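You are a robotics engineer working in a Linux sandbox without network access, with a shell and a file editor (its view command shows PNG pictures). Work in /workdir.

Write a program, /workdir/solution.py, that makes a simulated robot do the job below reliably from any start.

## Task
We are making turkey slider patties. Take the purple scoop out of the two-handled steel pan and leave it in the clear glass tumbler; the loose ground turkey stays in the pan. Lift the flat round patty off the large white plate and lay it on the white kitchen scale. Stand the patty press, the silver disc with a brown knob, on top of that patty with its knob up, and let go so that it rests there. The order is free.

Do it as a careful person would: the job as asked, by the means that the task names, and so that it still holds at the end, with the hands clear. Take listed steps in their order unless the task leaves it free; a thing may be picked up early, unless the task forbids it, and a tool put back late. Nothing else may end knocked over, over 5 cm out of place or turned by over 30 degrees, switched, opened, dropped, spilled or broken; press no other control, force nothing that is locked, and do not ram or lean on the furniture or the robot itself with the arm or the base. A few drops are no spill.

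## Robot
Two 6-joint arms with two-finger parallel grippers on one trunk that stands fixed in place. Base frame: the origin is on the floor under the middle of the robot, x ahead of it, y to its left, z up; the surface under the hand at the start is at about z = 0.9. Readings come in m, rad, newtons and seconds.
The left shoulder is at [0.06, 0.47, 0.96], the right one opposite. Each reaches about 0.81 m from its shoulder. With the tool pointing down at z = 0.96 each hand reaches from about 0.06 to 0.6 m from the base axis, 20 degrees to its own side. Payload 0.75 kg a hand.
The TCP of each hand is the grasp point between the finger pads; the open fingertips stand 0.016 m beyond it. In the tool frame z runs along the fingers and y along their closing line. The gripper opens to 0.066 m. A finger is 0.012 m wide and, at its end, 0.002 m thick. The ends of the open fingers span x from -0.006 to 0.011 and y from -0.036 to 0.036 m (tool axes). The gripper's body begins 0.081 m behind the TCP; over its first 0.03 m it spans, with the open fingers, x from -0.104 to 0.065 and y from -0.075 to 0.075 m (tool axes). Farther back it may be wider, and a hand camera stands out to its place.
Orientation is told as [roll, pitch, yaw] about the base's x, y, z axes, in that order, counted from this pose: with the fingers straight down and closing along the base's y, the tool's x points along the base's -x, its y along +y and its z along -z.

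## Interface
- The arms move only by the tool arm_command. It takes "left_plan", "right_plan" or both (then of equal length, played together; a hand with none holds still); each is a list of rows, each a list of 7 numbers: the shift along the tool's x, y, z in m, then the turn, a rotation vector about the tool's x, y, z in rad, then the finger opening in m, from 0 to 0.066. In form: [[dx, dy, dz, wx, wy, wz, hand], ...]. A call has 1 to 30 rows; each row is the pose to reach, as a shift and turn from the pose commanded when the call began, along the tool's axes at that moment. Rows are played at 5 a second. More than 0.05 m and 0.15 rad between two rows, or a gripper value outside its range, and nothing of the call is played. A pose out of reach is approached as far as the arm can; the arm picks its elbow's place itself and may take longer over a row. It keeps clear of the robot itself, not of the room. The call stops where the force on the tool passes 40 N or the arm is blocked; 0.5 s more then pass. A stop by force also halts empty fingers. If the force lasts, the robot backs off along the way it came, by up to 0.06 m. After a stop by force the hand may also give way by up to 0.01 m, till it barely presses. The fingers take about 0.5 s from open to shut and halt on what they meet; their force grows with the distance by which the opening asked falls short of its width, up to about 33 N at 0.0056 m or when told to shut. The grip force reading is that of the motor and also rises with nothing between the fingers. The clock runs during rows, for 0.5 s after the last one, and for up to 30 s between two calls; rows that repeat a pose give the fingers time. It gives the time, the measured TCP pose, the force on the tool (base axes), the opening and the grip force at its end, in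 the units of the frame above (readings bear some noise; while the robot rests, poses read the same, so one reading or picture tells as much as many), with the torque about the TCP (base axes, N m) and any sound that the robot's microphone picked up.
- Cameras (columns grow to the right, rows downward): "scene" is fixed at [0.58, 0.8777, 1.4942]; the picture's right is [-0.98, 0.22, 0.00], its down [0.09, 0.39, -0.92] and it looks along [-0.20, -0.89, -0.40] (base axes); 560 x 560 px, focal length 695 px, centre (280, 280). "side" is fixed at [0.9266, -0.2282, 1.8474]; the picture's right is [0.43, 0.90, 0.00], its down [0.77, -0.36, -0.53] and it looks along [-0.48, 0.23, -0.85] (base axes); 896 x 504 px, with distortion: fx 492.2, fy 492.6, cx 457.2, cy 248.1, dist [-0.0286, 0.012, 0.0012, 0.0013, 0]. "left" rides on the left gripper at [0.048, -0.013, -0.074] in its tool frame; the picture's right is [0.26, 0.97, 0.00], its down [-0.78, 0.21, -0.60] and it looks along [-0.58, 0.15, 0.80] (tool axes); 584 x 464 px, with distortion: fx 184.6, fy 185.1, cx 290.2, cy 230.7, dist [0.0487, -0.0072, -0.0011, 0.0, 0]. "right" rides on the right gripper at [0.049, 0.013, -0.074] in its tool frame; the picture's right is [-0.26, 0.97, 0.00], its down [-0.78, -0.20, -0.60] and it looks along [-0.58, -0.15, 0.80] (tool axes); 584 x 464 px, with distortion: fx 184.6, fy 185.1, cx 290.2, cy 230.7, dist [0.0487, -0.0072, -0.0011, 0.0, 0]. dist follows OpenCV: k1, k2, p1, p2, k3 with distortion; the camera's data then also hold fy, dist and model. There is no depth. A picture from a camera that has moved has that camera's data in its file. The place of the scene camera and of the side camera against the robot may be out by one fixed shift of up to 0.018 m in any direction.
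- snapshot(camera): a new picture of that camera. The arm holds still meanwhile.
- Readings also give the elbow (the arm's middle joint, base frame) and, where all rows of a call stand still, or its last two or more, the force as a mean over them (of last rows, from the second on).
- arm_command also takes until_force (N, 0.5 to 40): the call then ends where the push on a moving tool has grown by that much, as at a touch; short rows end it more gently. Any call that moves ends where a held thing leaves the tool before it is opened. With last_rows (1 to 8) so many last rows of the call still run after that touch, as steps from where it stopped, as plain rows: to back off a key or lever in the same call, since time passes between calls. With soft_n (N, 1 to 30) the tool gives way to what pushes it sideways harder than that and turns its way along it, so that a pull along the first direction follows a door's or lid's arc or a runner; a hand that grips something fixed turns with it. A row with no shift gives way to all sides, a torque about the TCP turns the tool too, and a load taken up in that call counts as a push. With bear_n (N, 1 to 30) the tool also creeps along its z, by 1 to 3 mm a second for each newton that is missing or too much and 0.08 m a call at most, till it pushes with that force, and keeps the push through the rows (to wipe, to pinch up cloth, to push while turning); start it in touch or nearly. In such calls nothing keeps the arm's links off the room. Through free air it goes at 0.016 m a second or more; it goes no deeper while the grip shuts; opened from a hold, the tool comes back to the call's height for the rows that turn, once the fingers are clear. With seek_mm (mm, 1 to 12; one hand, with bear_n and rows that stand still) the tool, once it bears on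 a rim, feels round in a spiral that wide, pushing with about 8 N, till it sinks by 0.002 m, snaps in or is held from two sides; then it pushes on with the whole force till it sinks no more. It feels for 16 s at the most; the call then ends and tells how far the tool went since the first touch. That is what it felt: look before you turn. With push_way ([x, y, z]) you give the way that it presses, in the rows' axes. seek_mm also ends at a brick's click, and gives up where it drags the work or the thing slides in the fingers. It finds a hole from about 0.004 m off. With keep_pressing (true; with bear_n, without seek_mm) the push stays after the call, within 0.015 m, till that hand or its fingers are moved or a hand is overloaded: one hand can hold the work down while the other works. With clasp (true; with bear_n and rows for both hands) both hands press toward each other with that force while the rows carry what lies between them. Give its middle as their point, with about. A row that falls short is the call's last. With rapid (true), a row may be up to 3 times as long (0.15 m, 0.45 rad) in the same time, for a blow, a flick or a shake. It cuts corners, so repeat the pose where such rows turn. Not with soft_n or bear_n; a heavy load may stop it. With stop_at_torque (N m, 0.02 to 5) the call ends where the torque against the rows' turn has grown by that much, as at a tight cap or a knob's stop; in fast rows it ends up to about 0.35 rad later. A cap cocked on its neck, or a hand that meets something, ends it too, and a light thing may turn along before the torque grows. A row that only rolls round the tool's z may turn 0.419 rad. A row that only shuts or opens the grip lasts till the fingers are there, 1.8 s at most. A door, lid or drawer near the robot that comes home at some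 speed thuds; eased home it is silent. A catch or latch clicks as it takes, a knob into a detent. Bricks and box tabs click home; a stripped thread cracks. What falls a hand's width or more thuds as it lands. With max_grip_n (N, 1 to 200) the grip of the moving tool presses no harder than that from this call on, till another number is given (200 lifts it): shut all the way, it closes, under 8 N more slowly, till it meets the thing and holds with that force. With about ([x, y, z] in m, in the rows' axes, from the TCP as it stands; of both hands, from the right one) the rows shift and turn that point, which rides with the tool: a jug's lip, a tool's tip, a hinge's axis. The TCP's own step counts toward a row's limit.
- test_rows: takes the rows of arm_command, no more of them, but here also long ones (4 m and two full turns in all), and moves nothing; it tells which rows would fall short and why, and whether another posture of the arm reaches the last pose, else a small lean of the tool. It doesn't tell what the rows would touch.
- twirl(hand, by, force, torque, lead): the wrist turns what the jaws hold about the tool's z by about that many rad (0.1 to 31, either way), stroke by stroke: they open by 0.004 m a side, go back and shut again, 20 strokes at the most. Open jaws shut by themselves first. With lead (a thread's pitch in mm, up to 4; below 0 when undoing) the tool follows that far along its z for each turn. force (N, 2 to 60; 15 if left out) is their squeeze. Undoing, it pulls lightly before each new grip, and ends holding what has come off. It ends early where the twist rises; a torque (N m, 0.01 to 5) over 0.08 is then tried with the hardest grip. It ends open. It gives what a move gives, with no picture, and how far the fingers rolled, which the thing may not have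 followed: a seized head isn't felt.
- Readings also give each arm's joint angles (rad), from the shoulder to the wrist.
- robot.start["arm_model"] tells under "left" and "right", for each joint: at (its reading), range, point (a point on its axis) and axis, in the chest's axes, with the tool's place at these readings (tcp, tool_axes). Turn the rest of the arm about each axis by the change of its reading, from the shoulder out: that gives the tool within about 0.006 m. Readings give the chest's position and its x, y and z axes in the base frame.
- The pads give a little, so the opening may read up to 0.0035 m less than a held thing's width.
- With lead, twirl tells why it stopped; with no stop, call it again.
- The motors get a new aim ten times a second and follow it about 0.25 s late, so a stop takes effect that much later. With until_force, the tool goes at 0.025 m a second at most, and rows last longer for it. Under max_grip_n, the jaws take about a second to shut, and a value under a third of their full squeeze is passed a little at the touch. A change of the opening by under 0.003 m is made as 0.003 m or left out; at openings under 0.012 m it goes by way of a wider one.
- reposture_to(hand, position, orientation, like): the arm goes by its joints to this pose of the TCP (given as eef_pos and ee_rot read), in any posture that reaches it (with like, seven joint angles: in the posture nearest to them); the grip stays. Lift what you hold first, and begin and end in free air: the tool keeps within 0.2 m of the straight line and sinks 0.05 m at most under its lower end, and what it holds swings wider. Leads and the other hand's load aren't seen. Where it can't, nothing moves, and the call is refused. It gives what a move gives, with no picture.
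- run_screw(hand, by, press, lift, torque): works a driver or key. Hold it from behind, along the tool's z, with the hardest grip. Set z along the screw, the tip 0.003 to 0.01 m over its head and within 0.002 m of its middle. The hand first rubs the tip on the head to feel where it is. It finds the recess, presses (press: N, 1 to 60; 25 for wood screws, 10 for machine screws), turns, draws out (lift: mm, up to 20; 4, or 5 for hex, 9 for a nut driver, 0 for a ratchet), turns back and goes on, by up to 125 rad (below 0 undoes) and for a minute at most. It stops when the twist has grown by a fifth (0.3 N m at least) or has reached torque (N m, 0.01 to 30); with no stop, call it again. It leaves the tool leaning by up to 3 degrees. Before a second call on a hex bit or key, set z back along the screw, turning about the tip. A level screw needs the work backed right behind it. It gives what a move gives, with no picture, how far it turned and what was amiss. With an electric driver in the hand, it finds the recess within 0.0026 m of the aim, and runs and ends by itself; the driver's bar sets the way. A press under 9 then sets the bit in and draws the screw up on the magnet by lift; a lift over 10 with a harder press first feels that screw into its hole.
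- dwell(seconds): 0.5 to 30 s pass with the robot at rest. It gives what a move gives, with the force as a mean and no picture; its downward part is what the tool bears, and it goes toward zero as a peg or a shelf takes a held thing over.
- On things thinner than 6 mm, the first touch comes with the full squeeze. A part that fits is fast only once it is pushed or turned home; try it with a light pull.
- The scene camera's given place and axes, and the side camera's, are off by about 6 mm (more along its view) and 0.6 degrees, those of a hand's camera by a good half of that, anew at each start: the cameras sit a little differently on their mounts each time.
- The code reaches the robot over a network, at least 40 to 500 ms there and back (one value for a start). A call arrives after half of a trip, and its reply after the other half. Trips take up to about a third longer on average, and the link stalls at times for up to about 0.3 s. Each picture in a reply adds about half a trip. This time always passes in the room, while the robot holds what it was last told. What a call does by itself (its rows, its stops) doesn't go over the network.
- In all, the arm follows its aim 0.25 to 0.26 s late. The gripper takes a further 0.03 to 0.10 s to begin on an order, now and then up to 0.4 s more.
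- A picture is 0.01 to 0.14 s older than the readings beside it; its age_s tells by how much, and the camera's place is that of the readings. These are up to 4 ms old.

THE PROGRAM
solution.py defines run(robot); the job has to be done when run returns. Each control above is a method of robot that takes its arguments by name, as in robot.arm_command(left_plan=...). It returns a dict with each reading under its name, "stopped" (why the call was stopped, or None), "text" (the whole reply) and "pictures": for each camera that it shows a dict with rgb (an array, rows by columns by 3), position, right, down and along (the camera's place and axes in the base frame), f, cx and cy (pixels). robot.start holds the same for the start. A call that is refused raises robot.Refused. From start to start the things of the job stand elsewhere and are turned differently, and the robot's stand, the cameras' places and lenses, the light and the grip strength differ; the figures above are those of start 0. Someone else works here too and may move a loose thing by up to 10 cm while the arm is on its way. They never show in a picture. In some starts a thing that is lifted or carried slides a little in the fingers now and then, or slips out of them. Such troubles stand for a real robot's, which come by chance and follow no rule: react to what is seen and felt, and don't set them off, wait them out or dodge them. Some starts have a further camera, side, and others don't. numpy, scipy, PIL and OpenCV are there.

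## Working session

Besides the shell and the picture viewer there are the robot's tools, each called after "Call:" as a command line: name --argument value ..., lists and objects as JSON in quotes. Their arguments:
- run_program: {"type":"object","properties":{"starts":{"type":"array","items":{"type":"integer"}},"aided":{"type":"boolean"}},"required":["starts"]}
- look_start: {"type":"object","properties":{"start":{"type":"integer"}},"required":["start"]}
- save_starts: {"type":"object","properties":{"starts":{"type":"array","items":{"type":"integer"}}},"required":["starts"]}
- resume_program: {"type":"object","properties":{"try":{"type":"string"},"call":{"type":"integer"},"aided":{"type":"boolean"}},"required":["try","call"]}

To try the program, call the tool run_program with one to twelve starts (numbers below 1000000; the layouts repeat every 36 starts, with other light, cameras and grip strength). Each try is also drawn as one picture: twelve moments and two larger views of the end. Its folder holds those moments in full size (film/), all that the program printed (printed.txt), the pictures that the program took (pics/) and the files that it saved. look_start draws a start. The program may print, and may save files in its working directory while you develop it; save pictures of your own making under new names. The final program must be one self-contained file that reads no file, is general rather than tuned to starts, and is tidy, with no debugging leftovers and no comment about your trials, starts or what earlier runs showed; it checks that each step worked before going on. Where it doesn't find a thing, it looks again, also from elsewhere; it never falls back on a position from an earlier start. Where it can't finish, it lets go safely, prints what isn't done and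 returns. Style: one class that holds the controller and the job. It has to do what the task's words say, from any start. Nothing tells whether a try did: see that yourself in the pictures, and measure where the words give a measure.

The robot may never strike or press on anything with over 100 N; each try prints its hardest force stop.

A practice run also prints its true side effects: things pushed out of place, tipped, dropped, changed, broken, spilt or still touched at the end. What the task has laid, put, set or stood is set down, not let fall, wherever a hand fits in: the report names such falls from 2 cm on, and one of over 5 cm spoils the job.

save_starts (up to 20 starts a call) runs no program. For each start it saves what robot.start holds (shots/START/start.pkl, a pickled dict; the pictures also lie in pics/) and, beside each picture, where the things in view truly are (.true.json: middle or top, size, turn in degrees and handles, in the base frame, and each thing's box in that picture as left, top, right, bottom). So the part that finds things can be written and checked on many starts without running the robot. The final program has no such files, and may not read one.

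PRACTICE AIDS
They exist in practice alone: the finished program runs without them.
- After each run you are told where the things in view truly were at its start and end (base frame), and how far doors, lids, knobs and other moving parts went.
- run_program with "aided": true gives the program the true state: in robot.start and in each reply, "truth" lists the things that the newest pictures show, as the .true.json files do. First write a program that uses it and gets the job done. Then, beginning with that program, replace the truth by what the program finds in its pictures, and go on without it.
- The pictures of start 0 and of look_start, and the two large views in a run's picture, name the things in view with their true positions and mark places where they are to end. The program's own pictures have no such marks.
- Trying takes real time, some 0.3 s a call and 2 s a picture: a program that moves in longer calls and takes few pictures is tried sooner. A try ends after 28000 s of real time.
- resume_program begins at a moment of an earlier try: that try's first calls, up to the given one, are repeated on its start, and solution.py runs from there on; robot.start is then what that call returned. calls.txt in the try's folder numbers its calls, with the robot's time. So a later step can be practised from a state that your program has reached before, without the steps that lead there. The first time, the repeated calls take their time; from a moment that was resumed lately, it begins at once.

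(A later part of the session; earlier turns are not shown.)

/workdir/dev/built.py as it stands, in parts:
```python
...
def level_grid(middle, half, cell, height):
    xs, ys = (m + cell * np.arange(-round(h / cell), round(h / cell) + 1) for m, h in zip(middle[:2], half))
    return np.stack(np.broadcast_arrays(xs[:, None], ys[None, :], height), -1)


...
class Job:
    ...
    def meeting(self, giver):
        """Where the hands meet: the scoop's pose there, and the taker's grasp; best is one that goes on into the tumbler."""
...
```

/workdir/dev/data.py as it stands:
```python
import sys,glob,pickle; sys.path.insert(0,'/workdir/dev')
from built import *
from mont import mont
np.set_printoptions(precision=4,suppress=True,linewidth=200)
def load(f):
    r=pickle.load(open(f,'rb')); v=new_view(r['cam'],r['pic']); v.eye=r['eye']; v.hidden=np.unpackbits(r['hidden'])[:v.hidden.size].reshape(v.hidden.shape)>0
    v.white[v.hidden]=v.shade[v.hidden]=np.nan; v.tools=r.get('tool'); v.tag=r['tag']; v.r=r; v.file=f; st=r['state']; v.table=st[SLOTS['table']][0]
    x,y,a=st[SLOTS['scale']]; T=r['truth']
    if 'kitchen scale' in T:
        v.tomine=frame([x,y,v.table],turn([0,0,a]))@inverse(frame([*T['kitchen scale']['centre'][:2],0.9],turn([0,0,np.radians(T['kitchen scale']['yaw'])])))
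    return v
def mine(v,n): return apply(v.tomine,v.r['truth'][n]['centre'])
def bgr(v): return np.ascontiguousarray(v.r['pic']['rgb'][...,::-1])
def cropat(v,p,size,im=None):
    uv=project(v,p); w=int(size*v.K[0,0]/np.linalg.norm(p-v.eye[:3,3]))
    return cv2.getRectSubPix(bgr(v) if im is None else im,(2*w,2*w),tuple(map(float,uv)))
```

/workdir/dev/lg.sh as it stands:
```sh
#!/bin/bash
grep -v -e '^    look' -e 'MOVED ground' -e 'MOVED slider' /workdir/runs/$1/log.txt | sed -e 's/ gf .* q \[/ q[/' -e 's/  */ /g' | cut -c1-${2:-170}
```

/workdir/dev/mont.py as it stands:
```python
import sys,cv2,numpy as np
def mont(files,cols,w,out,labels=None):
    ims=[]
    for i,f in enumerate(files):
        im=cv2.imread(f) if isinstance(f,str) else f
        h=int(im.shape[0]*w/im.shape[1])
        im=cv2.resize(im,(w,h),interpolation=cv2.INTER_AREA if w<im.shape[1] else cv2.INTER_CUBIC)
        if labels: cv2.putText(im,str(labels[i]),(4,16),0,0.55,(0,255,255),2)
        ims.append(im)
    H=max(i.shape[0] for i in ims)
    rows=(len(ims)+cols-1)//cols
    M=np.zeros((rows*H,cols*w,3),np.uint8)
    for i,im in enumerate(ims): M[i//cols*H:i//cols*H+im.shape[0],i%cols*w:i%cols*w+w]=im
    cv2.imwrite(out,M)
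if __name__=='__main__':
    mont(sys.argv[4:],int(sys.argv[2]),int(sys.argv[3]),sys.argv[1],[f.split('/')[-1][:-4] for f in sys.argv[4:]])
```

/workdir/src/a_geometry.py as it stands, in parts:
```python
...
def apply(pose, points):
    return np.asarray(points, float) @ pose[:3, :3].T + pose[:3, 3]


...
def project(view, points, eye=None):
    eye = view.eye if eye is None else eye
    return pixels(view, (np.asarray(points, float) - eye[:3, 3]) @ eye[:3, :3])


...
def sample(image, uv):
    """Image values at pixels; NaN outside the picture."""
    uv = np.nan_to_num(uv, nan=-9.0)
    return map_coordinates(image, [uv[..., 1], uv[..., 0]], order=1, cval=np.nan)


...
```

Call:
run_program --starts '[72,73,74,75,76,77,78,79,80,81,82,83]' --aided true

```text
start 72: the program ran to its end; ended at 530 s after 251 calls; force stops 0; side effects: none; picture: runs/031_start72/film.png
truly, at the start (base frame, m): purple portion scoop middle [0.654, -0.123, 0.984], turned 45.0 degrees; tumbler middle [0.469, 0.105, 0.946], turned -35.0 degrees; turkey patty middle [0.45, -0.38, 0.915]; kitchen scale pan top [0.37, -0.112, 0.918], turned 0.0 degrees; patty press middle [0.305, 0.119, 0.937], turned -180.0 degrees; kitchen scale middle [0.37, -0.13, 0.909], turned 0.0 degrees; kitchen scale tare button middle [0.425, -0.216, 0.919], slid to -0.0 (shut 0.0, open 0.002); white patty plate middle [0.45, -0.38, 0.912], turned -90.0 degrees
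truly, at the end (base frame, m): purple portion scoop middle [0.449, 0.088, 0.977], turned 46.0 degrees; tumbler middle [0.469, 0.105, 0.946], turned -35.0 degrees; turkey patty middle [0.371, -0.112, 0.925]; kitchen scale pan top [0.37, -0.112, 0.918], turned 0.0 degrees; patty press middle [0.374, -0.112, 0.971], turned 161.0 degrees; white patty plate middle [0.45, -0.38, 0.912], turned -90.0 degrees
truly, parts that move: kitchen scale tare button slides from 0 (shut) to 2 (open) mm: -0 at the start, -0 to -0 on the way, -0 at the end

start 73: the program ran to its end; ended at 766 s after 351 calls; force stops 0; side effects: none; picture: runs/031_start73/film.png
truly, at the start (base frame, m): purple portion scoop middle [0.654, -0.073, 0.984], turned 45.0 degrees; tumbler middle [0.478, 0.178, 0.946], turned 65.0 degrees; turkey patty middle [0.45, -0.33, 0.915]; kitchen scale pan top [0.37, -0.062, 0.918], turned 0.0 degrees; patty press middle [0.303, 0.155, 0.937], turned -158.0 degrees; kitchen scale tare button middle [0.425, -0.166, 0.919], slid to -0.0 (shut 0.0, open 0.002); kitchen scale middle [0.37, -0.08, 0.909], turned 0.0 degrees; white patty plate middle [0.45, -0.33, 0.912], turned -90.0 degrees
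truly, at the end (base frame, m): purple portion scoop middle [0.718, -0.021, 0.964], turned 28.0 degrees; tumbler middle [0.478, 0.178, 0.946], turned 65.0 degrees; turkey patty middle [0.371, -0.059, 0.926]; kitchen scale pan top [0.37, -0.062, 0.918], turned 0.0 degrees; patty press middle [0.369, -0.064, 0.972], turned -173.0 degrees; white patty plate middle [0.45, -0.33, 0.912], turned -90.0 degrees
truly, parts that move: kitchen scale tare button slides from 0 (shut) to 2 (open) mm: -0 at the start, -0 to -0 on the way, -0 at the end

start 74: the program ran to its end; ended at 736 s after 356 calls; force stops 0; side effects: none; picture: runs/031_start74/film.png
truly, at the start (base frame, m): purple portion scoop middle [0.654, -0.023, 0.984], turned 45.0 degrees; tumbler middle [0.316, 0.144, 0.946], turned -10.0 degrees; turkey patty middle [0.45, -0.28, 0.915]; kitchen scale pan top [0.37, -0.012, 0.918], turned 0.0 degrees; patty press middle [0.384, 0.269, 0.937], turned -172.0 degrees; kitchen scale middle [0.37, -0.03, 0.909], turned 0.0 degrees; kitchen scale tare button middle [0.425, -0.116, 0.919], slid to -0.0 (shut 0.0, open 0.002); white patty plate middle [0.45, -0.28, 0.912], turned -90.0 degrees
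truly, at the end (base frame, m): purple portion scoop middle [0.299, 0.161, 0.976], turned -40.0 degrees; tumbler middle [0.316, 0.144, 0.946], turned -10.0 degrees; turkey patty middle [0.372, -0.014, 0.926]; kitchen scale pan top [0.37, -0.012, 0.918], turned 0.0 degrees; patty press middle [0.371, -0.015, 0.973], turned 163.0 degrees; white patty plate middle [0.45, -0.28, 0.912], turned -90.0 degrees
truly, parts that move: kitchen scale tare button slides from 0 (shut) to 2 (open) mm: -0 at the start, -0 to -0 on the way, -0 at the end

start 75: the program ran to its end; ended at 534 s after 277 calls; force stops 0; side effects: none; picture: runs/031_start75/film.png
truly, at the start (base frame, m): purple portion scoop middle [0.654, -0.123, 0.984], turned 45.0 degrees; tumbler middle [0.466, 0.096, 0.946], turned -3.0 degrees; turkey patty middle [0.45, -0.38, 0.915]; kitchen scale pan top [0.37, -0.112, 0.918], turned 0.0 degrees; patty press middle [0.311, 0.091, 0.937], turned 85.0 degrees; kitchen scale middle [0.37, -0.13, 0.909], turned 0.0 degrees; kitchen scale tare button middle [0.425, -0.216, 0.919], slid to -0.0 (shut 0.0, open 0.002); white patty plate middle [0.45, -0.38, 0.912], turned -90.0 degrees
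truly, at the end (base frame, m): purple portion scoop middle [0.48, 0.102, 0.985], turned -156.0 degrees; tumbler middle [0.466, 0.096, 0.946], turned -2.0 degrees; turkey patty middle [0.372, -0.11, 0.926]; kitchen scale pan top [0.37, -0.112, 0.918], turned 0.0 degrees; patty press middle [0.368, -0.107, 0.971], turned 91.0 degrees; white patty plate middle [0.45, -0.38, 0.912], turned -90.0 degrees
truly, parts that move: kitchen scale tare button slides from 0 (shut) to 2 (open) mm: -0 at the start, -0 to -0 on the way, -0 at the end

start 76: the program ran to its end; ended at 723 s after 350 calls; force stops 0; side effects: none; picture: runs/031_start76/film.png
truly, at the start (base frame, m): purple portion scoop middle [0.654, -0.123, 0.984], turned 45.0 degrees; tumbler middle [0.48, 0.135, 0.946], turned 125.0 degrees; turkey patty middle [0.45, -0.38, 0.915]; kitchen scale pan top [0.37, -0.112, 0.918], turned 0.0 degrees; patty press middle [0.283, 0.133, 0.937], turned -74.0 degrees; kitchen scale middle [0.37, -0.13, 0.909], turned 0.0 degrees; kitchen scale tare button middle [0.425, -0.216, 0.919], slid to -0.0 (shut 0.0, open 0.002); white patty plate middle [0.45, -0.38, 0.912], turned -90.0 degrees
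truly, at the end (base frame, m): purple portion scoop middle [0.669, -0.081, 0.995], turned 25.0 degrees; tumbler middle [0.48, 0.135, 0.946], turned 125.0 degrees; turkey patty middle [0.374, -0.115, 0.926]; kitchen scale pan top [0.37, -0.112, 0.918], turned 0.0 degrees; patty press middle [0.372, -0.115, 0.973], turned -95.0 degrees; white patty plate middle [0.45, -0.38, 0.912], turned -90.0 degrees
truly, parts that move: kitchen scale tare button slides from 0 (shut) to 2 (open) mm: -0 at the start, -0 to -0 on the way, -0 at the end

start 77: the program ran to its end; ended at 729 s after 347 calls; force stops 0; side effects: none; picture: runs/031_start77/film.png
truly, at the start (base frame, m): purple portion scoop middle [0.654, -0.023, 0.984], turned 45.0 degrees; tumbler middle [0.495, 0.22, 0.946], turned -24.0 degrees; turkey patty middle [0.45, -0.28, 0.915]; kitchen scale pan top [0.37, -0.012, 0.918], turned 0.0 degrees; patty press middle [0.332, 0.236, 0.937], turned 160.0 degrees; kitchen scale middle [0.37, -0.03, 0.909], turned 0.0 degrees; kitchen scale tare button middle [0.425, -0.116, 0.919], slid to -0.0 (shut 0.0, open 0.002); white patty plate middle [0.45, -0.28, 0.912], turned -90.0 degrees
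truly, at the end (base frame, m): purple portion scoop middle [0.487, 0.313, 0.976], turned -30.0 degrees; tumbler middle [0.508, 0.3, 0.946], turned -23.0 degrees; turkey patty middle [0.369, -0.011, 0.926]; kitchen scale pan top [0.37, -0.012, 0.918], turned 0.0 degrees; patty press middle [0.37, -0.012, 0.972], turned 144.0 degrees; white patty plate middle [0.45, -0.28, 0.912], turned -90.0 degrees
truly, parts that move: kitchen scale tare button slides from 0 (shut) to 2 (open) mm: -0 at the start, -0 to -0 on the way, -0 at the end

start 78: the program ran to its end; ended at 604 s after 249 calls; force stops 0; side effects: none; picture: runs/031_start78/film.png
truly, at the start (base frame, m): purple portion scoop middle [0.654, -0.023, 0.984], turned 45.0 degrees; tumbler middle [0.502, 0.279, 0.946], turned -112.0 degrees; turkey patty middle [0.45, -0.28, 0.915]; kitchen scale pan top [0.37, -0.012, 0.918], turned 0.0 degrees; patty press middle [0.299, 0.247, 0.937], turned -69.0 degrees; kitchen scale middle [0.37, -0.03, 0.909], turned 0.0 degrees; kitchen scale tare button middle [0.425, -0.116, 0.919], slid to -0.0 (shut 0.0, open 0.002); white patty plate middle [0.45, -0.28, 0.912], turned -90.0 degrees
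truly, at the end (base frame, m): purple portion scoop middle [0.524, 0.267, 0.976], turned 147.0 degrees; tumbler middle [0.502, 0.279, 0.946], turned -112.0 degrees; turkey patty middle [0.372, -0.011, 0.926]; kitchen scale pan top [0.37, -0.012, 0.918], turned 0.0 degrees; patty press middle [0.369, -0.01, 0.972], turned -83.0 degrees; white patty plate middle [0.45, -0.28, 0.912], turned -90.0 degrees
truly, parts that move: kitchen scale tare button slides from 0 (shut) to 2 (open) mm: -0 at the start, -0 to -0 on the way, -0 at the end

start 79: the program ran to its end; ended at 447 s after 224 calls; force stops 0; side effects: none; picture: runs/031_start79/film.png
truly, at the start (base frame, m): purple portion scoop middle [0.654, -0.123, 0.984], turned 45.0 degrees; tumbler middle [0.481, 0.115, 0.946], turned -5.0 degrees; turkey patty middle [0.45, -0.38, 0.915]; kitchen scale pan top [0.37, -0.112, 0.918], turned 0.0 degrees; patty press middle [0.351, 0.178, 0.937], turned -16.0 degrees
truly, at the end (base frame, m): purple portion scoop middle [0.459, 0.104, 0.976], turned 26.0 degrees; tumbler middle [0.481, 0.115, 0.946], turned -5.0 degrees; turkey patty middle [0.37, -0.11, 0.926]; kitchen scale pan top [0.37, -0.112, 0.918], turned 0.0 degrees; patty press middle [0.369, -0.113, 0.972], turned -10.0 degrees; white patty plate middle [0.45, -0.38, 0.912], turned -90.0 degrees
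truly, parts that move: kitchen scale tare button slides from 0 (shut) to 2 (open) mm: -0 at the start, -0 to -0 on the way, -0 at the end

start 80: the program ran to its end; ended at 585 s after 299 calls; force stops 0; side effects: none; picture: runs/031_start80/film.png
truly, at the start (base frame, m): purple portion scoop middle [0.654, -0.023, 0.984], turned 45.0 degrees; tumbler middle [0.463, 0.269, 0.946], turned 81.0 degrees; turkey patty middle [0.45, -0.28, 0.915]; kitchen scale pan top [0.37, -0.012, 0.918], turned 0.0 degrees; patty press middle [0.303, 0.299, 0.937], turned 91.0 degrees; kitchen scale middle [0.37, -0.03, 0.909], turned 0.0 degrees; white patty plate middle [0.45, -0.28, 0.912], turned -90.0 degrees; kitchen scale tare button middle [0.425, -0.116, 0.919], slid to -0.0 (shut 0.0, open 0.002)
truly, at the end (base frame, m): purple portion scoop middle [0.442, 0.257, 0.976], turned 27.0 degrees; tumbler middle [0.463, 0.269, 0.946], turned 81.0 degrees; turkey patty middle [0.372, -0.013, 0.926]; kitchen scale pan top [0.37, -0.012, 0.918], turned 0.0 degrees; patty press middle [0.364, -0.015, 0.973], turned 66.0 degrees; white patty plate middle [0.45, -0.28, 0.912], turned -90.0 degrees
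truly, parts that move: kitchen scale tare button slides from 0 (shut) to 2 (open) mm: -0 at the start, -0 to -0 on the way, -0 at the end

start 81: the program ran to its end; ended at 571 s after 277 calls; force stops 0; side effects: none; picture: runs/031_start81/film.png
truly, at the start (base frame, m): purple portion scoop middle [0.654, -0.123, 0.984], turned 45.0 degrees; tumbler middle [0.45, 0.078, 0.946], turned 18.0 degrees; turkey patty middle [0.45, -0.38, 0.915]; kitchen scale pan top [0.37, -0.112, 0.918], turned 0.0 degrees; patty press middle [0.304, 0.127, 0.937], turned -84.0 degrees; kitchen scale middle [0.37, -0.13, 0.909], turned 0.0 degrees; kitchen scale tare button middle [0.425, -0.216, 0.919], slid to -0.0 (shut 0.0, open 0.002); white patty plate middle [0.45, -0.38, 0.912], turned -90.0 degrees
truly, at the end (base frame, m): purple portion scoop middle [0.462, 0.1, 0.976], turned -114.0 degrees; tumbler middle [0.45, 0.078, 0.946], turned 18.0 degrees; turkey patty middle [0.371, -0.112, 0.926]; kitchen scale pan top [0.37, -0.112, 0.918], turned 0.0 degrees; patty press middle [0.367, -0.115, 0.972], turned -83.0 degrees; white patty plate middle [0.45, -0.38, 0.912], turned -90.0 degrees
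truly, parts that move: kitchen scale tare button slides from 0 (shut) to 2 (open) mm: -0 at the start, -0 to -0 on the way, -0 at the end

start 82: the program ran to its end; ended at 606 s after 296 calls; force stops 0; side effects: none; picture: runs/031_start82/film.png
truly, at the start (base frame, m): purple portion scoop middle [0.654, -0.123, 0.984], turned 45.0 degrees; tumbler middle [0.414, 0.159, 0.946], turned -27.0 degrees; turkey patty middle [0.45, -0.38, 0.915]; kitchen scale pan top [0.37, -0.112, 0.918], turned 0.0 degrees; patty press middle [0.291, 0.063, 0.937], turned -92.0 degrees; kitchen scale tare button middle [0.425, -0.216, 0.919], slid to -0.0 (shut 0.0, open 0.002); kitchen scale middle [0.37, -0.13, 0.909], turned 0.0 degrees; white patty plate middle [0.45, -0.38, 0.912], turned -90.0 degrees
truly, at the end (base frame, m): purple portion scoop middle [0.402, 0.18, 0.976], turned -57.0 degrees; tumbler middle [0.414, 0.159, 0.946], turned -27.0 degrees; turkey patty middle [0.371, -0.109, 0.926]; kitchen scale pan top [0.37, -0.112, 0.918], turned 0.0 degrees; patty press middle [0.366, -0.114, 0.972], turned -104.0 degrees; white patty plate middle [0.45, -0.38, 0.912], turned -90.0 degrees
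truly, parts that move: kitchen scale tare button slides from 0 (shut) to 2 (open) mm: -0 at the start, -0 to -0 on the way, -0 at the end

start 83: the program ran to its end; ended at 336 s after 172 calls; force stops 0; side effects: none; picture: runs/031_start83/film.png
truly, at the start (base frame, m): purple portion scoop middle [0.654, -0.123, 0.984], turned 45.0 degrees; tumbler middle [0.478, 0.042, 0.946], turned -177.0 degrees; turkey patty middle [0.45, -0.38, 0.915]; kitchen scale pan top [0.37, -0.112, 0.918], turned 0.0 degrees; patty press middle [0.342, 0.181, 0.937], turned 121.0 degrees; kitchen scale middle [0.37, -0.13, 0.909], turned 0.0 degrees; kitchen scale tare button middle [0.425, -0.216, 0.919], slid to -0.0 (shut 0.0, open 0.002); white patty plate middle [0.45, -0.38, 0.912], turned -90.0 degrees
truly, at the end (base frame, m): purple portion scoop middle [0.46, 0.026, 0.976], turned 44.0 degrees; tumbler middle [0.478, 0.043, 0.946], turned -176.0 degrees; turkey patty middle [0.372, -0.11, 0.926]; kitchen scale pan top [0.37, -0.112, 0.918], turned 0.0 degrees; patty press middle [0.368, -0.111, 0.972], turned 82.0 degrees; white patty plate middle [0.45, -0.38, 0.912], turned -90.0 degrees
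truly, parts that move: kitchen scale tare button slides from 0 (shut) to 2 (open) mm: -0 at the start, -0 to -0 on the way, -0 at the end
```

```bash
cd /workdir; cat > dev/ev.sh <<'E'
#!/bin/bash
# events of runs: dev/ev.sh RUN
cd /workdir; for d in runs/$1*; do echo -n "== ${d#runs/}: "; dev/lg.sh ${d#runs/} 200 | grep -E "${2:-MOVED (patty press|tumbler|kitchen|white|steel)|STOP.*(force|blocked)|SHORT|SOUND|^[a-z_]+:|Done|Not done|meeting|Trace|DROP|truth scoop|picked}" | sed -e 's/ tools .*//' -e 's/purple portion //' -e "s/'//g" -e 's/ miss.*//' -e 's/meeting.*/HO/' -e 's/move_scoop: the/ms:/' -e 's/\(\.[0-9][0-9][0-9]\)[0-9]*/\1/g' | grep -v 'truth scoop.*0.984' | uniq -c | sed -e 's/^ *1 / /' -e 's/  */ /g' | tr '\n' '|'; echo; done
E
chmod +x dev/ev.sh; dev/ev.sh 031; for s in $(seq 72 83); do echo -n "$s $(grep VARIANT runs/031_start$s/log.txt | cut -d' ' -f2,3): "; grep 'holds right patty' runs/031_start$s/log.txt | tail -n +2 | sed -e 's/.*patty \([TF]\)[a-z]* \([0-9.]*\).*miss/\1 \2/' -e 's/corners.*//' | tr -s ' ' | tr '\n' '|'; echo; done
```

```text
== 031_start72:  MOVED patty press [0.37, -0.114, 0.97] -> [0.374, -0.112, 0.971] 5 call 92| picked right at [-0.000 -0.000 0.017] y [ 0. -1. 0.] z [0.77 0. 0.64] 0s| ms: scoop is not in the right hand| truth scoop {centre: [0.661, -0.124, 0.981], yaw: 49.0, tilt: 50}| DROP [ 0.650 -0.155 1.052 ] z[ 0.45 0.46 -0.76]| picked right at [ 0.001 -0.001 0.016] y [-1. -0. -0.] z [-0. 0.58 0.81] 1s| ms: scoop is not in the right hand| truth scoop {centre: [0.656, -0.111, 0.98], yaw: 16.0, tilt: 52}| MOVED steel mixing pan [0.751, -0.05, 0.969] -> [0.755, -0.048, 0.969] 0 call 205| MOVED steel mixing pan [0.755, -0.048, 0.969] -> [0.747, -0.053, 0.969] 0 call 206| picked right at [-0.000 -0.001 0.015] y [ 1. -0. 0.]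 z [-0. -0.48 0.88] 0s| Done.|
== 031_start73:  MOVED patty press [0.303, 0.155, 0.937] -> [0.302, 0.221, 0.938] 0 call 80| stand_press: the press is no longer where it was| MOVED patty press [0.369, -0.061, 0.975] -> [0.369, -0.064, 0.972] 3 call 113| picked right at [0.000 0.000 0.014] y [-0. -1. 0.] z [0.84 0. 0.54] 0s| DROP [ 0.629 -0.096 1.128] z[ 0.51 0.48 -0.71]| ms: scoop is not in the right hand| truth scoop {centre: [0.718, -0.021, 0.964], yaw: 28.0, tilt: 28}| ms: scoop is out of reach| truth scoop {centre: [0.718, -0.021, 0.964], yaw: 28.0, tilt: 28}| ms: scoop is out of reach| truth scoop {centre: [0.718, -0.021, 0.964], yaw: 28.0, tilt: 28}| ms: scoop is out of reach| truth scoop {centre: [0.718, -0.021, 0.964], yaw: 28.0, tilt: 28}| ms: scoop is out of reach| truth scoop {centre: [0.718, -0.021, 0.964], yaw: 28.0, tilt: 28}| ms: scoop is out of reach| truth scoop {centre: [0.718, -0.021, 0.964], yaw: 28.0, tilt: 28}| ms: scoop is out of reach| truth scoop {centre: [0.718, -0.021, 0.964], yaw: 28.0, tilt: 28}| ms: scoop is out of reach| truth scoop {centre: [0.718, -0.021, 0.964], yaw: 28.0, tilt: 28}| ms: scoop is out of reach| Not done: the scoop is not in the tumbler|
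== 031_start74:  3 lay_patty: the patty is not in the right hand| 3 stand_press: the patty is not on the scale| picked right at [-0.001 0.001 0.016] y [ 0. -1. 0.] z [0.37 0. 0.93] 0s| DROP [ 0.605 -0.030 1.131] z[ 0.47 0.49 -0.73]| ms: scoop is not in the right hand| truth scoop {centre: [0.569, -0.105, 0.913], yaw: -75.0, tilt: 179}| picked left at [0.000 0.000 0.013] y [-0. -0.97 -0.25] z [-0.68 -0.18 0.71] 1s| 2 lay_patty: the patty is not in the right hand| Done.|
== 031_start75:  MOVED patty press [0.311, 0.091, 0.937] -> [0.342, 0.174, 0.938] 0 call 83| stand_press: the press is no longer where it was| picked right at [-0.001 0.000 0.017] y [-0. 1. 0.] z [0.48 0. 0.88] 0s| DROP [ 0.605 -0.094 1.122] z[ 0.46 0.49 -0.74]| ms: scoop is not in the right hand| truth scoop {centre: [0.484, -0.122, 0.924], yaw: -157.0, tilt: 170}| MOVED patty press [0.372, -0.111, 0.972] -> [0.367, -0.108, 0.972] 3 call 230| picked right at [-0.000 0.000 0.055] y [-0. -1. -0.] z [-0.95 0. -0.3 ] 2s| Done.|
== 031_start76:  lay_patty: the patty is not in the right hand| picked right at [-0.002 -0.000 0.016] y [ 0. 1. -0.] z [0.76 0. 0.65] 0s| DROP [ 0.595 -0.081 1.122] z[ 0.49 0.47 -0.73]| ms: scoop is not in the right hand| truth scoop {centre: [0.669, -0.081, 0.995], yaw: 25.0, tilt: 23}| ms: scoop is out of reach| truth scoop {centre: [0.669, -0.081, 0.995], yaw: 25.0, tilt: 23}| ms: scoop is out of reach| truth scoop {centre: [0.669, -0.081, 0.995], yaw: 25.0, tilt: 23}| ms: scoop is out of reach| truth scoop {centre: [0.669, -0.081, 0.995], yaw: 25.0, tilt: 23}| ms: scoop is out of reach| truth scoop {centre: [0.669, -0.081, 0.995], yaw: 25.0, tilt: 23}| ms: scoop is out of reach| truth scoop {centre: [0.669, -0.081, 0.995], yaw: 25.0, tilt: 23}| ms: scoop is out of reach| truth scoop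 {centre: [0.669, -0.081, 0.995], yaw: 25.0, tilt: 23}| ms: scoop is out of reach| truth scoop {centre: [0.669, -0.081, 0.995], yaw: 25.0, tilt: 23}| ms: scoop is out of reach| Not done: the scoop is not in the tumbler|
== 031_start77:  lay_patty: the patty is not in the right hand| MOVED tumbler [0.495, 0.22, 0.946] -> [0.508, 0.3, 0.946] 0 call 150| picked right at [-0.001 -0.000 0.016] y [ 0. -1. 0.] z [0.36 0. 0.93] 2s| HO| DROP [ 0.573 -0.051 1.131] z[ 0.69 0.32 -0.65]| ms: scoop is not in the right hand| truth scoop {centre: [0.525, -0.101, 0.908], yaw: 54.0, tilt: 7}| picked right at [ 0.000 -0.000 0.096] y [-0. -1. -0.] z [-0.84 0. 0.54] 2s| HO| ms: scoop is not in the right hand| truth scoop {centre: [0.529, -0.07, 0.908], yaw: 36.0, tilt: 7}| picked right at [-0.001 -0.000 0.093] y [-0. -1. 0.] z [-0.95 0.01 0.31] 2s| HO| Done.|
== 031_start78:  picked right at [ 0.001 -0.000 0.014] y [-0. -1. 0.] z [0.37 0. 0.93] 3s| HO| DROP [ 0.566 -0.046 1.126] z[ 0.66 0.34 -0.68]| ms: scoop is not in the right hand| truth scoop {centre: [0.488, -0.183, 0.917], yaw: 79.0, tilt: 9}| picked right at [0.008 0.000 0.012] y [ 0.01 -1. 0.01] z [-0.76 0. 0.65] 5s| HO| Done.|
== 031_start79:  picked right at [-0.002 -0.000 0.017] y [-0. -1. -0.] z [ 0.84 -0. 0.55] 0s| DROP [ 0.552 -0.011 1.117] z[ 0.37 0.59 -0.72]| ms: scoop is not in the right hand| truth scoop {centre: [0.503, 0.005, 0.913], yaw: 73.0, tilt: 179}| picked right at [-0.007 0.001 0.050] y [-0. 0.88 0.48] z [ 0.9 -0.2 0.38] 3s| Done.|
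== 031_start80:  2 lay_patty: the patty is not in the right hand| MOVED patty press [0.368, -0.014, 0.972] -> [0.364, -0.015, 0.973] 2 call 127| picked right at [-0.001 0.000 0.016] y [ 0. -1. 0.] z [0.36 0. 0.93] 2s| ms: scoop is not in the right hand| truth scoop {centre: [0.66, -0.023, 0.982], yaw: 40.0, tilt: 51}| picked right at [-0.000 0.000 0.016] y [ 0. 1. -0.] z [0.36 0. 0.93] 3s| HO| DROP [ 0.625 -0.043 1.135] z[ 0.57 0.48 -0.67]| ms: scoop is not in the right hand| truth scoop {centre: [0.672, -0.015, 1.001], yaw: 28.0, tilt: 29}| picked left at [-0.000 0.000 0.014] y [1. 0. 0.] z [-0. 0.84 0.54] 1s| Done.|
== 031_start81:  MOVED patty press [0.304, 0.127, 0.937] -> [0.361, 0.177, 0.938] 0 call 71| stand_press: the press is not in the left hand| picked right at [-0.001 -0.000 0.017] y [-0. -1. 0.] z [0.36 0. 0.93] 0s| DROP [ 0.505 -0.012 1.113 ] z[ 0.41 0.56 -0.72]| ms: scoop is not in the right hand| truth scoop {centre: [0.469, -0.076, 0.916], yaw: 64.0, tilt: 4}| picked right at [ 0.005 -0.000 0.055] y [-0. 1. -0.] z [-1. -0. 0.07] 2s| Done.|
== 031_start82:  MOVED patty press [0.291, 0.063, 0.937] -> [0.351, 0.047, 0.938] 0 call 83| MOVED patty press [0.351, 0.047, 0.938] -> [0.357, 0.046, 0.938] 0 call 84| stand_press: the press is no longer where it was| MOVED patty press [0.357, 0.046, 0.938] -> [0.388, 0.038, 0.938] 0 call 85| picked right at [-0.001 0.000 0.015 ] y [-0. 1. -0.] z [0.37 0. 0.93] 0s| DROP [0.503 0.033 1.103] z[ 0.33 0.67 -0.66]| ms: scoop is not in the right hand| truth scoop {centre: [0.399, -0.038, 0.917], yaw: 121.0, tilt: 3}| picked right at [ 0.007 -0.000 0.095] y [0. 1. 0.] z [-1. 0. 0.07] 12s| ms: scoop is not in the right hand| truth scoop {centre: [0.41, -0.033, 0.917], yaw: 115.0, tilt: 3}| picked right at [ 0.009 -0.001 0.094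] y [ 0. -1. -0.] z [-0.98 -0. 0.19] 17s| HO| Done.|
== 031_start83:  picked right at [-0.000 -0.000 0.016] y [-0. -1. 0.] z [0.37 0. 0.93] 0s| DROP [0.457 0.002 1.102] z[ 0.35 0.58 -0.74]| ms: scoop is not in the right hand| Done.|
72 0.004 0.64: T 0.041 [-0.2 -2.6 9.2] top 11 |T 0.041 [-0.8 -0.6 13.1] top 12 |
73 0.006 0.64: T 0.0422 [ 0.7 -1.7 10.9] top 12 |T 0.0422 [-0.6 -0.5 13. ] top 14 |
74 0.004 0.7: T 0.0426 [ 0.2 -2.6 8.1] top 12 |F 0.0422 [-1.3 -1.6 39.7] top 11 |F 0.0422 [-1.3 -1.7 39.6] top 11 |F 0.042 [ 0.5 -1.9 8.2] top 11 |F 0.042 [ 0.5 -1.9 8.2] top 11 |F 0.0386 [ 0.5 -1.8 7.3] top 12 |F 0.0386 [ 0.5 -1.8 7.3] top 12 |T 0.0382 [ 0.8 -2.3 8.1] top 12 |F 0.0382 [ 1. -3.2 8.2] top 12 |T 0.0382 [ 1. -3.2 8.2] top 12 |T 0.0342 [-0.3 -0.8 7.7] top 12 |T 0.0336 [-0.2 -0.6 8.2] top 12 |T 0.0336 [-0.4 -0.3 8.7] top 12 |F 0.0336 [-2.3 -0.4 8.5] top 14 |F 0.0336 [-2.3 -0.4 8.5] top 14 |
75 0.004 0.76: T 0.0427 [-1.9 -2.1 8.9] top 11 |T 0.0427 [-1.2 -1.5 10.8] top 12 |T 0.0427 [-3.1 -0.6 11.9] top 12 |
76 0.004 0.64: T 0.0413 [-1. -2.5 7.2] top 11 |T 0.0412 [-0.2 -3. 10.1] top 11 |F 0.0412 [-68.5 221.9 51.6] top 11 |F 0.0412 [-68.2 221.9 51.5] top 11 |T 0.0331 [-2. 2.7 7.6] top 11 |T 0.0325 [-1.5 3.5 9.4] top 12 |T 0.0324 [-1.5 2.8 9.8] top 12 |T 0.0324 [-3.1 2.5 9.8] top 12 |
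77 0.006 0.64: T 0.0416 [-2.7 -3.9 18.4] top 24 |F 0.0416 [-124.3 234. 48.9] top 11 |F 0.0416 [-124.4 233.9 48.7] top 11 |T 0.0359 [ 0.4 -1.3 6.2] top 12 |T 0.0356 [ 0.6 -1.6 7. ] top 12 |T 0.0356 [-0.8 -2.3 10. ] top 16 |
78 0.004 0.7: T 0.0413 [-0. 0. 9.] top 11 |T 0.0415 [ 0.1 -0.1 14.1] top 13 |T 0.0415 [-2.7 -2. 15.1] top 14 |
79 0.004 0.76: T 0.0417 [-0.2 -1. 10.6] top 12 |T 0.0416 [-1.2 -0.9 12.9] top 13 |
80 0.004 0.64: F 0.0425 [-0. -1.5 7.7] top 11 |F 0.0331 [-0.2 -0.7 7.6] top 12 |F 0.0331 [-0.2 -0.7 7.6] top 12 |T 0.0299 [-0.3 0.5 7.8] top 13 |T 0.0299 [-0.3 0.4 7.8] top 13 |T 0.0299 [0. 1.4 8.5] top 13 |T 0.0299 [-2.1 -0. 5.7] top 15 |
81 0.006 0.64: T 0.0421 [ 0.2 -1.4 10.1] top 11 |T 0.0421 [-0.4 -0.6 12.9] top 15 |
82 0.004 0.7: T 0.0416 [-0.3 -3. 7.9] top 11 |T 0.0413 [-0.3 -2.7 9.2] top 11 |T 0.0413 [-1.8 -1.8 11. ] top 11 |
83 0.004 0.76: T 0.0421 [-0.7 -2.4 8.4] top 12 |T 0.0419 [-1. -3.1 12.6] top 12 |T 0.0419 [-3.5 -1.9 17.8] top 18 |
```

```bash
cd /workdir; cat > dev/t_hc.py <<'E'
from data import *
import re
for d in sorted(glob.glob('runs/03[01]*')):
    L=[l for l in open(d+'/log.txt') if 'MOVED' not in l]; out=[]
    for a,b in zip(L,L[1:]):
        if 'holds right patty' in b:
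            n=int(a.split()[1]); v=load(glob.glob(f'{d}/snap{n:03d}*')[0]); z=float(re.findall(r'miss \[(.*?)\]',b)[0].split()[2])
            uv=project(v,apply(v.tools['right'],level_grid((-0.018,0),(0.004,0.008),0.002,0.002))); r,g,bl=(np.median(sample(v.rgb[...,k],uv)) for k in range(3))
            s=f"{'H' if z<14 else 'x'}{r:.2f}/{bl/r:.2f}"
            if not out or abs(r-last)>0.04: out.append(s)
            last=r
    print(d[5:],*out)
E
PYTHONPATH=$PYTHONPATH:dev python dev/t_hc.py; dev/lg.sh 031_start82 170 | grep -A9 -m1 'STEP stand_press' | cut -c1-170;  dev/lg.sh 031_start82 170 | grep -m1 -A12 'no longer'; dev/lg.sh 031_start77 150 | grep -A12 -m1 'picked.*0.096'
```

```text
030_start41 H0.95/0.27 H0.87/0.28 x0.92/0.80 x0.99/0.80 H0.86/0.31
030_start42 H0.76/0.19 H0.79/0.19 H0.75/0.19
030_start44 H0.71/0.19 H0.77/0.19 H0.89/0.21
030_start50 H0.94/0.22 H0.87/0.21 H0.97/0.24 H0.83/0.22
030_start52 H0.84/0.29 H0.94/0.28
030_start56 H0.82/0.27 H0.93/0.29
030_start63 H0.91/0.24 H0.99/0.29 H0.91/0.24
030_start65 H0.80/0.24 H0.86/0.24
031_start72 H0.85/0.29 H0.73/0.27
031_start73 H0.85/0.28 H0.98/0.33 H0.82/0.31
031_start74 H0.80/0.21 x1.00/0.89 x0.96/0.85 H0.72/0.18 H0.66/0.19 H0.80/0.21 H0.72/0.21 H0.86/0.25 H0.68/0.20
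031_start75 H0.91/0.25 H0.86/0.23
031_start76 H0.98/0.31
031_start77 H0.81/0.28 x0.75/0.30 x0.95/0.86 x0.89/0.86 H0.79/0.31 H0.88/0.34 H0.79/0.30
031_start78 H0.84/0.36 x0.94/0.50
031_start79 H0.75/0.23 H0.85/0.24 H0.81/0.21
031_start80 H0.59/0.18 H0.67/0.18 H0.58/0.19 H0.54/0.23 H0.64/0.22
031_start81 H0.82/0.28 H0.72/0.22
031_start82 H0.66/0.26
031_start83 H0.99/0.34 H0.92/0.32
STEP stand_press
 spot press n=3 half 0.12 -> [0.2977 0.0629 0.9387] z[0. 0. 1.] miss [0.4 1.1 2.5] (0.3s)
 spot patty n=1 half 0.12 -> [ 0.3759 -0.111 0.9262] z[0. 0. 1.] miss [-0.8 -0.5 0. ] (0.0s)
 grip r t=157.9 [ 0.383 -0.1236 1.0661] gap 0.066 q[ 0.82 0.25 1.23 0.02 1.46 -0.05]
 MOVED patty press [0.291, 0.063, 0.937] -> [0.351, 0.047, 0.938] 0 call 83 tools [array([0.27, 0.55, 1.2 ]), array([0.29, 0.04, 1.02])]
 travel r t=160.1 [0.2902 0.045 1.0183] err [1.3 1.9 0.9] [-0.2 0. -0. ] gap 0.066 q[ 1.15 0.45 1.12 0.02 1.18 -0.02]
 MOVED patty press [0.351, 0.047, 0.938] -> [0.357, 0.046, 0.938] 0 call 84 tools [array([0.27, 0.55, 1.2 ]), array([0.29, 0.04, 1.02])]
stand_press: the press is no longer where it was
 -> None
STEP recover
stand_press: the press is no longer where it was
 -> None
STEP recover
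 MOVED patty press [0.357, 0.046, 0.938] -> [0.388, 0.038, 0.938] 0 call 85 tools [array([0.27, 0.55, 1.2 ]), array([0.29, 0.05, 1.02])]
 -> None
MARK mark_05_stand_press.pkl 85 t 161.2
STEP stand_press
 spot press n=3 half 0.12 -> [0.3947 0.0369 0.9388] z[0. 0. 1.] miss [0.5 0.4 1.5] (0.3s)
 spot press n=3 half 0.12 -> [0.3947 0.0369 0.9389] z[0. 0. 1.] miss [0.6 0.4 1.5] (0.3s)
 spot patty n=1 half 0.12 -> [ 0.3759 -0.1109 0.9264] z[0. 0. 1.] miss [-0.7 -0.6 0. ] (0.0s)
 grip r t=202.4 [ 0.3851 -0.1217 1.058 ] gap 0.066 q[ 0.82 0.27 1.23 0.02 1.45 -0.05]
 travel r t=204.1 [0.3795 0.014 1.013 ] err [-0.1 0. -2.1] [-0.2 0.3 -0.1] gap 0.066 q[ 0.99 0.45 1.17 0.02 1.03 -0.02]
 glide r t=206.0 [0.3893 0.0306 0.9791] err [-1.3 0.1 -0.5] [-0.1 0.1 -0. ] gap 0.066 q[ 0.99 0.54 1.14 0.02 0.97 -0.02]
 picked right at [ 0.0007 -0.0009 0.0961] y [-0. -1. -0.] z [-0.84 0. 0.54] 2s
 meeting [0.4509 0. 1.1005] [ 0.3221 -0.5579 -0.7648] 6.1s
 STOP stopped in row 1 (right hand): the held thing left the tool; the commanded pose is now the [array([-0.35, -0.45, 1.56, -0.04, 1.88, -0.05]), arr
 travel r t=475.7 [ 0.482 -0.059 1.0171] err [ 0.8 -0.9 -11.8] [-1.2 1.5 -0.4] gap 0.0 q[ 0.79 0.41 1.26 -0.05 0.87 2.44]
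 holds right scoop False 0.0 [ 0.4803 -0.0404 1.0285] z[ 0.3 -0.57 -0.76] miss [-53.3 30.5 120.3] 
move_scoop: the scoop is not in the right hand
 -> None
STEP recover
 holds right scoop False 0.0 [ 0.4803 -0.0404 1.0285] z[ 0.3 -0.57 -0.76] miss [-53.3 30.5 120.3] 
 grip r t=492.7 [ 0.4816 -0.058 1.0234] gap 0.0659 q[ 0.79 0.4 1.25 -0.05 0.87 2.44]
 -> None
MARK mark_09_move_scoop.pkl 239 t 495.0
STEP move_scoop
```

```bash
cd /workdir; ls; wc -l src/*.py; cat build.sh; ls dev; ls runs | tail -20
```

```text
build.sh
dev
pics
runs
shots
solution.py
src
src_bak_028
src_bak_030
start0
  337 src/a_geometry.py
  226 src/b_vision.py
  138 src/c_arms.py
   95 src/d_calibration.py
  109 src/e_planning.py
  128 src/f_finding.py
  325 src/g_job.py
   69 src/h_run.py
 1427 total
#!/bin/bash
cd /workdir; cat src/[a-z]_*.py > dev/built.py
__pycache__
built.py
bundle.py
crop.py
crops.py
data.py
devjob.py
ev.sh
kin.py
last.sh
lastn.sh
layouts.py
lg.sh
lib.py
mont.py
pexp.py
queue.txt
replay.py
sim.py
sn.py
snaps.py
sol_drop.py
sol_full.py
sub.py
summ.py
t_col.py
t_dbg.py
t_ent.py
t_find.py
t_fric.py
t_glob.py
t_hand.py
t_hc.py
t_hd.py
t_hd2.py
t_ho.py
t_ik.py
t_inh.py
t_inh2.py
t_m.py
t_ov.py
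t_ov2.py
t_own.py
t_pk.py
t_plan.py
t_pur.py
t_rest.py
t_ring.py
t_roll.py
t_rz.py
t_shape.py
t_spot.py
t_sv.py
t_tum.py
tri.py
truepose.py
030_start41
030_start42
030_start44
030_start50
030_start52
030_start56
030_start63
030_start65
031_start72
031_start73
031_start74
031_start75
031_start76
031_start77
031_start78
031_start79
031_start80
031_start81
031_start82
031_start83
```

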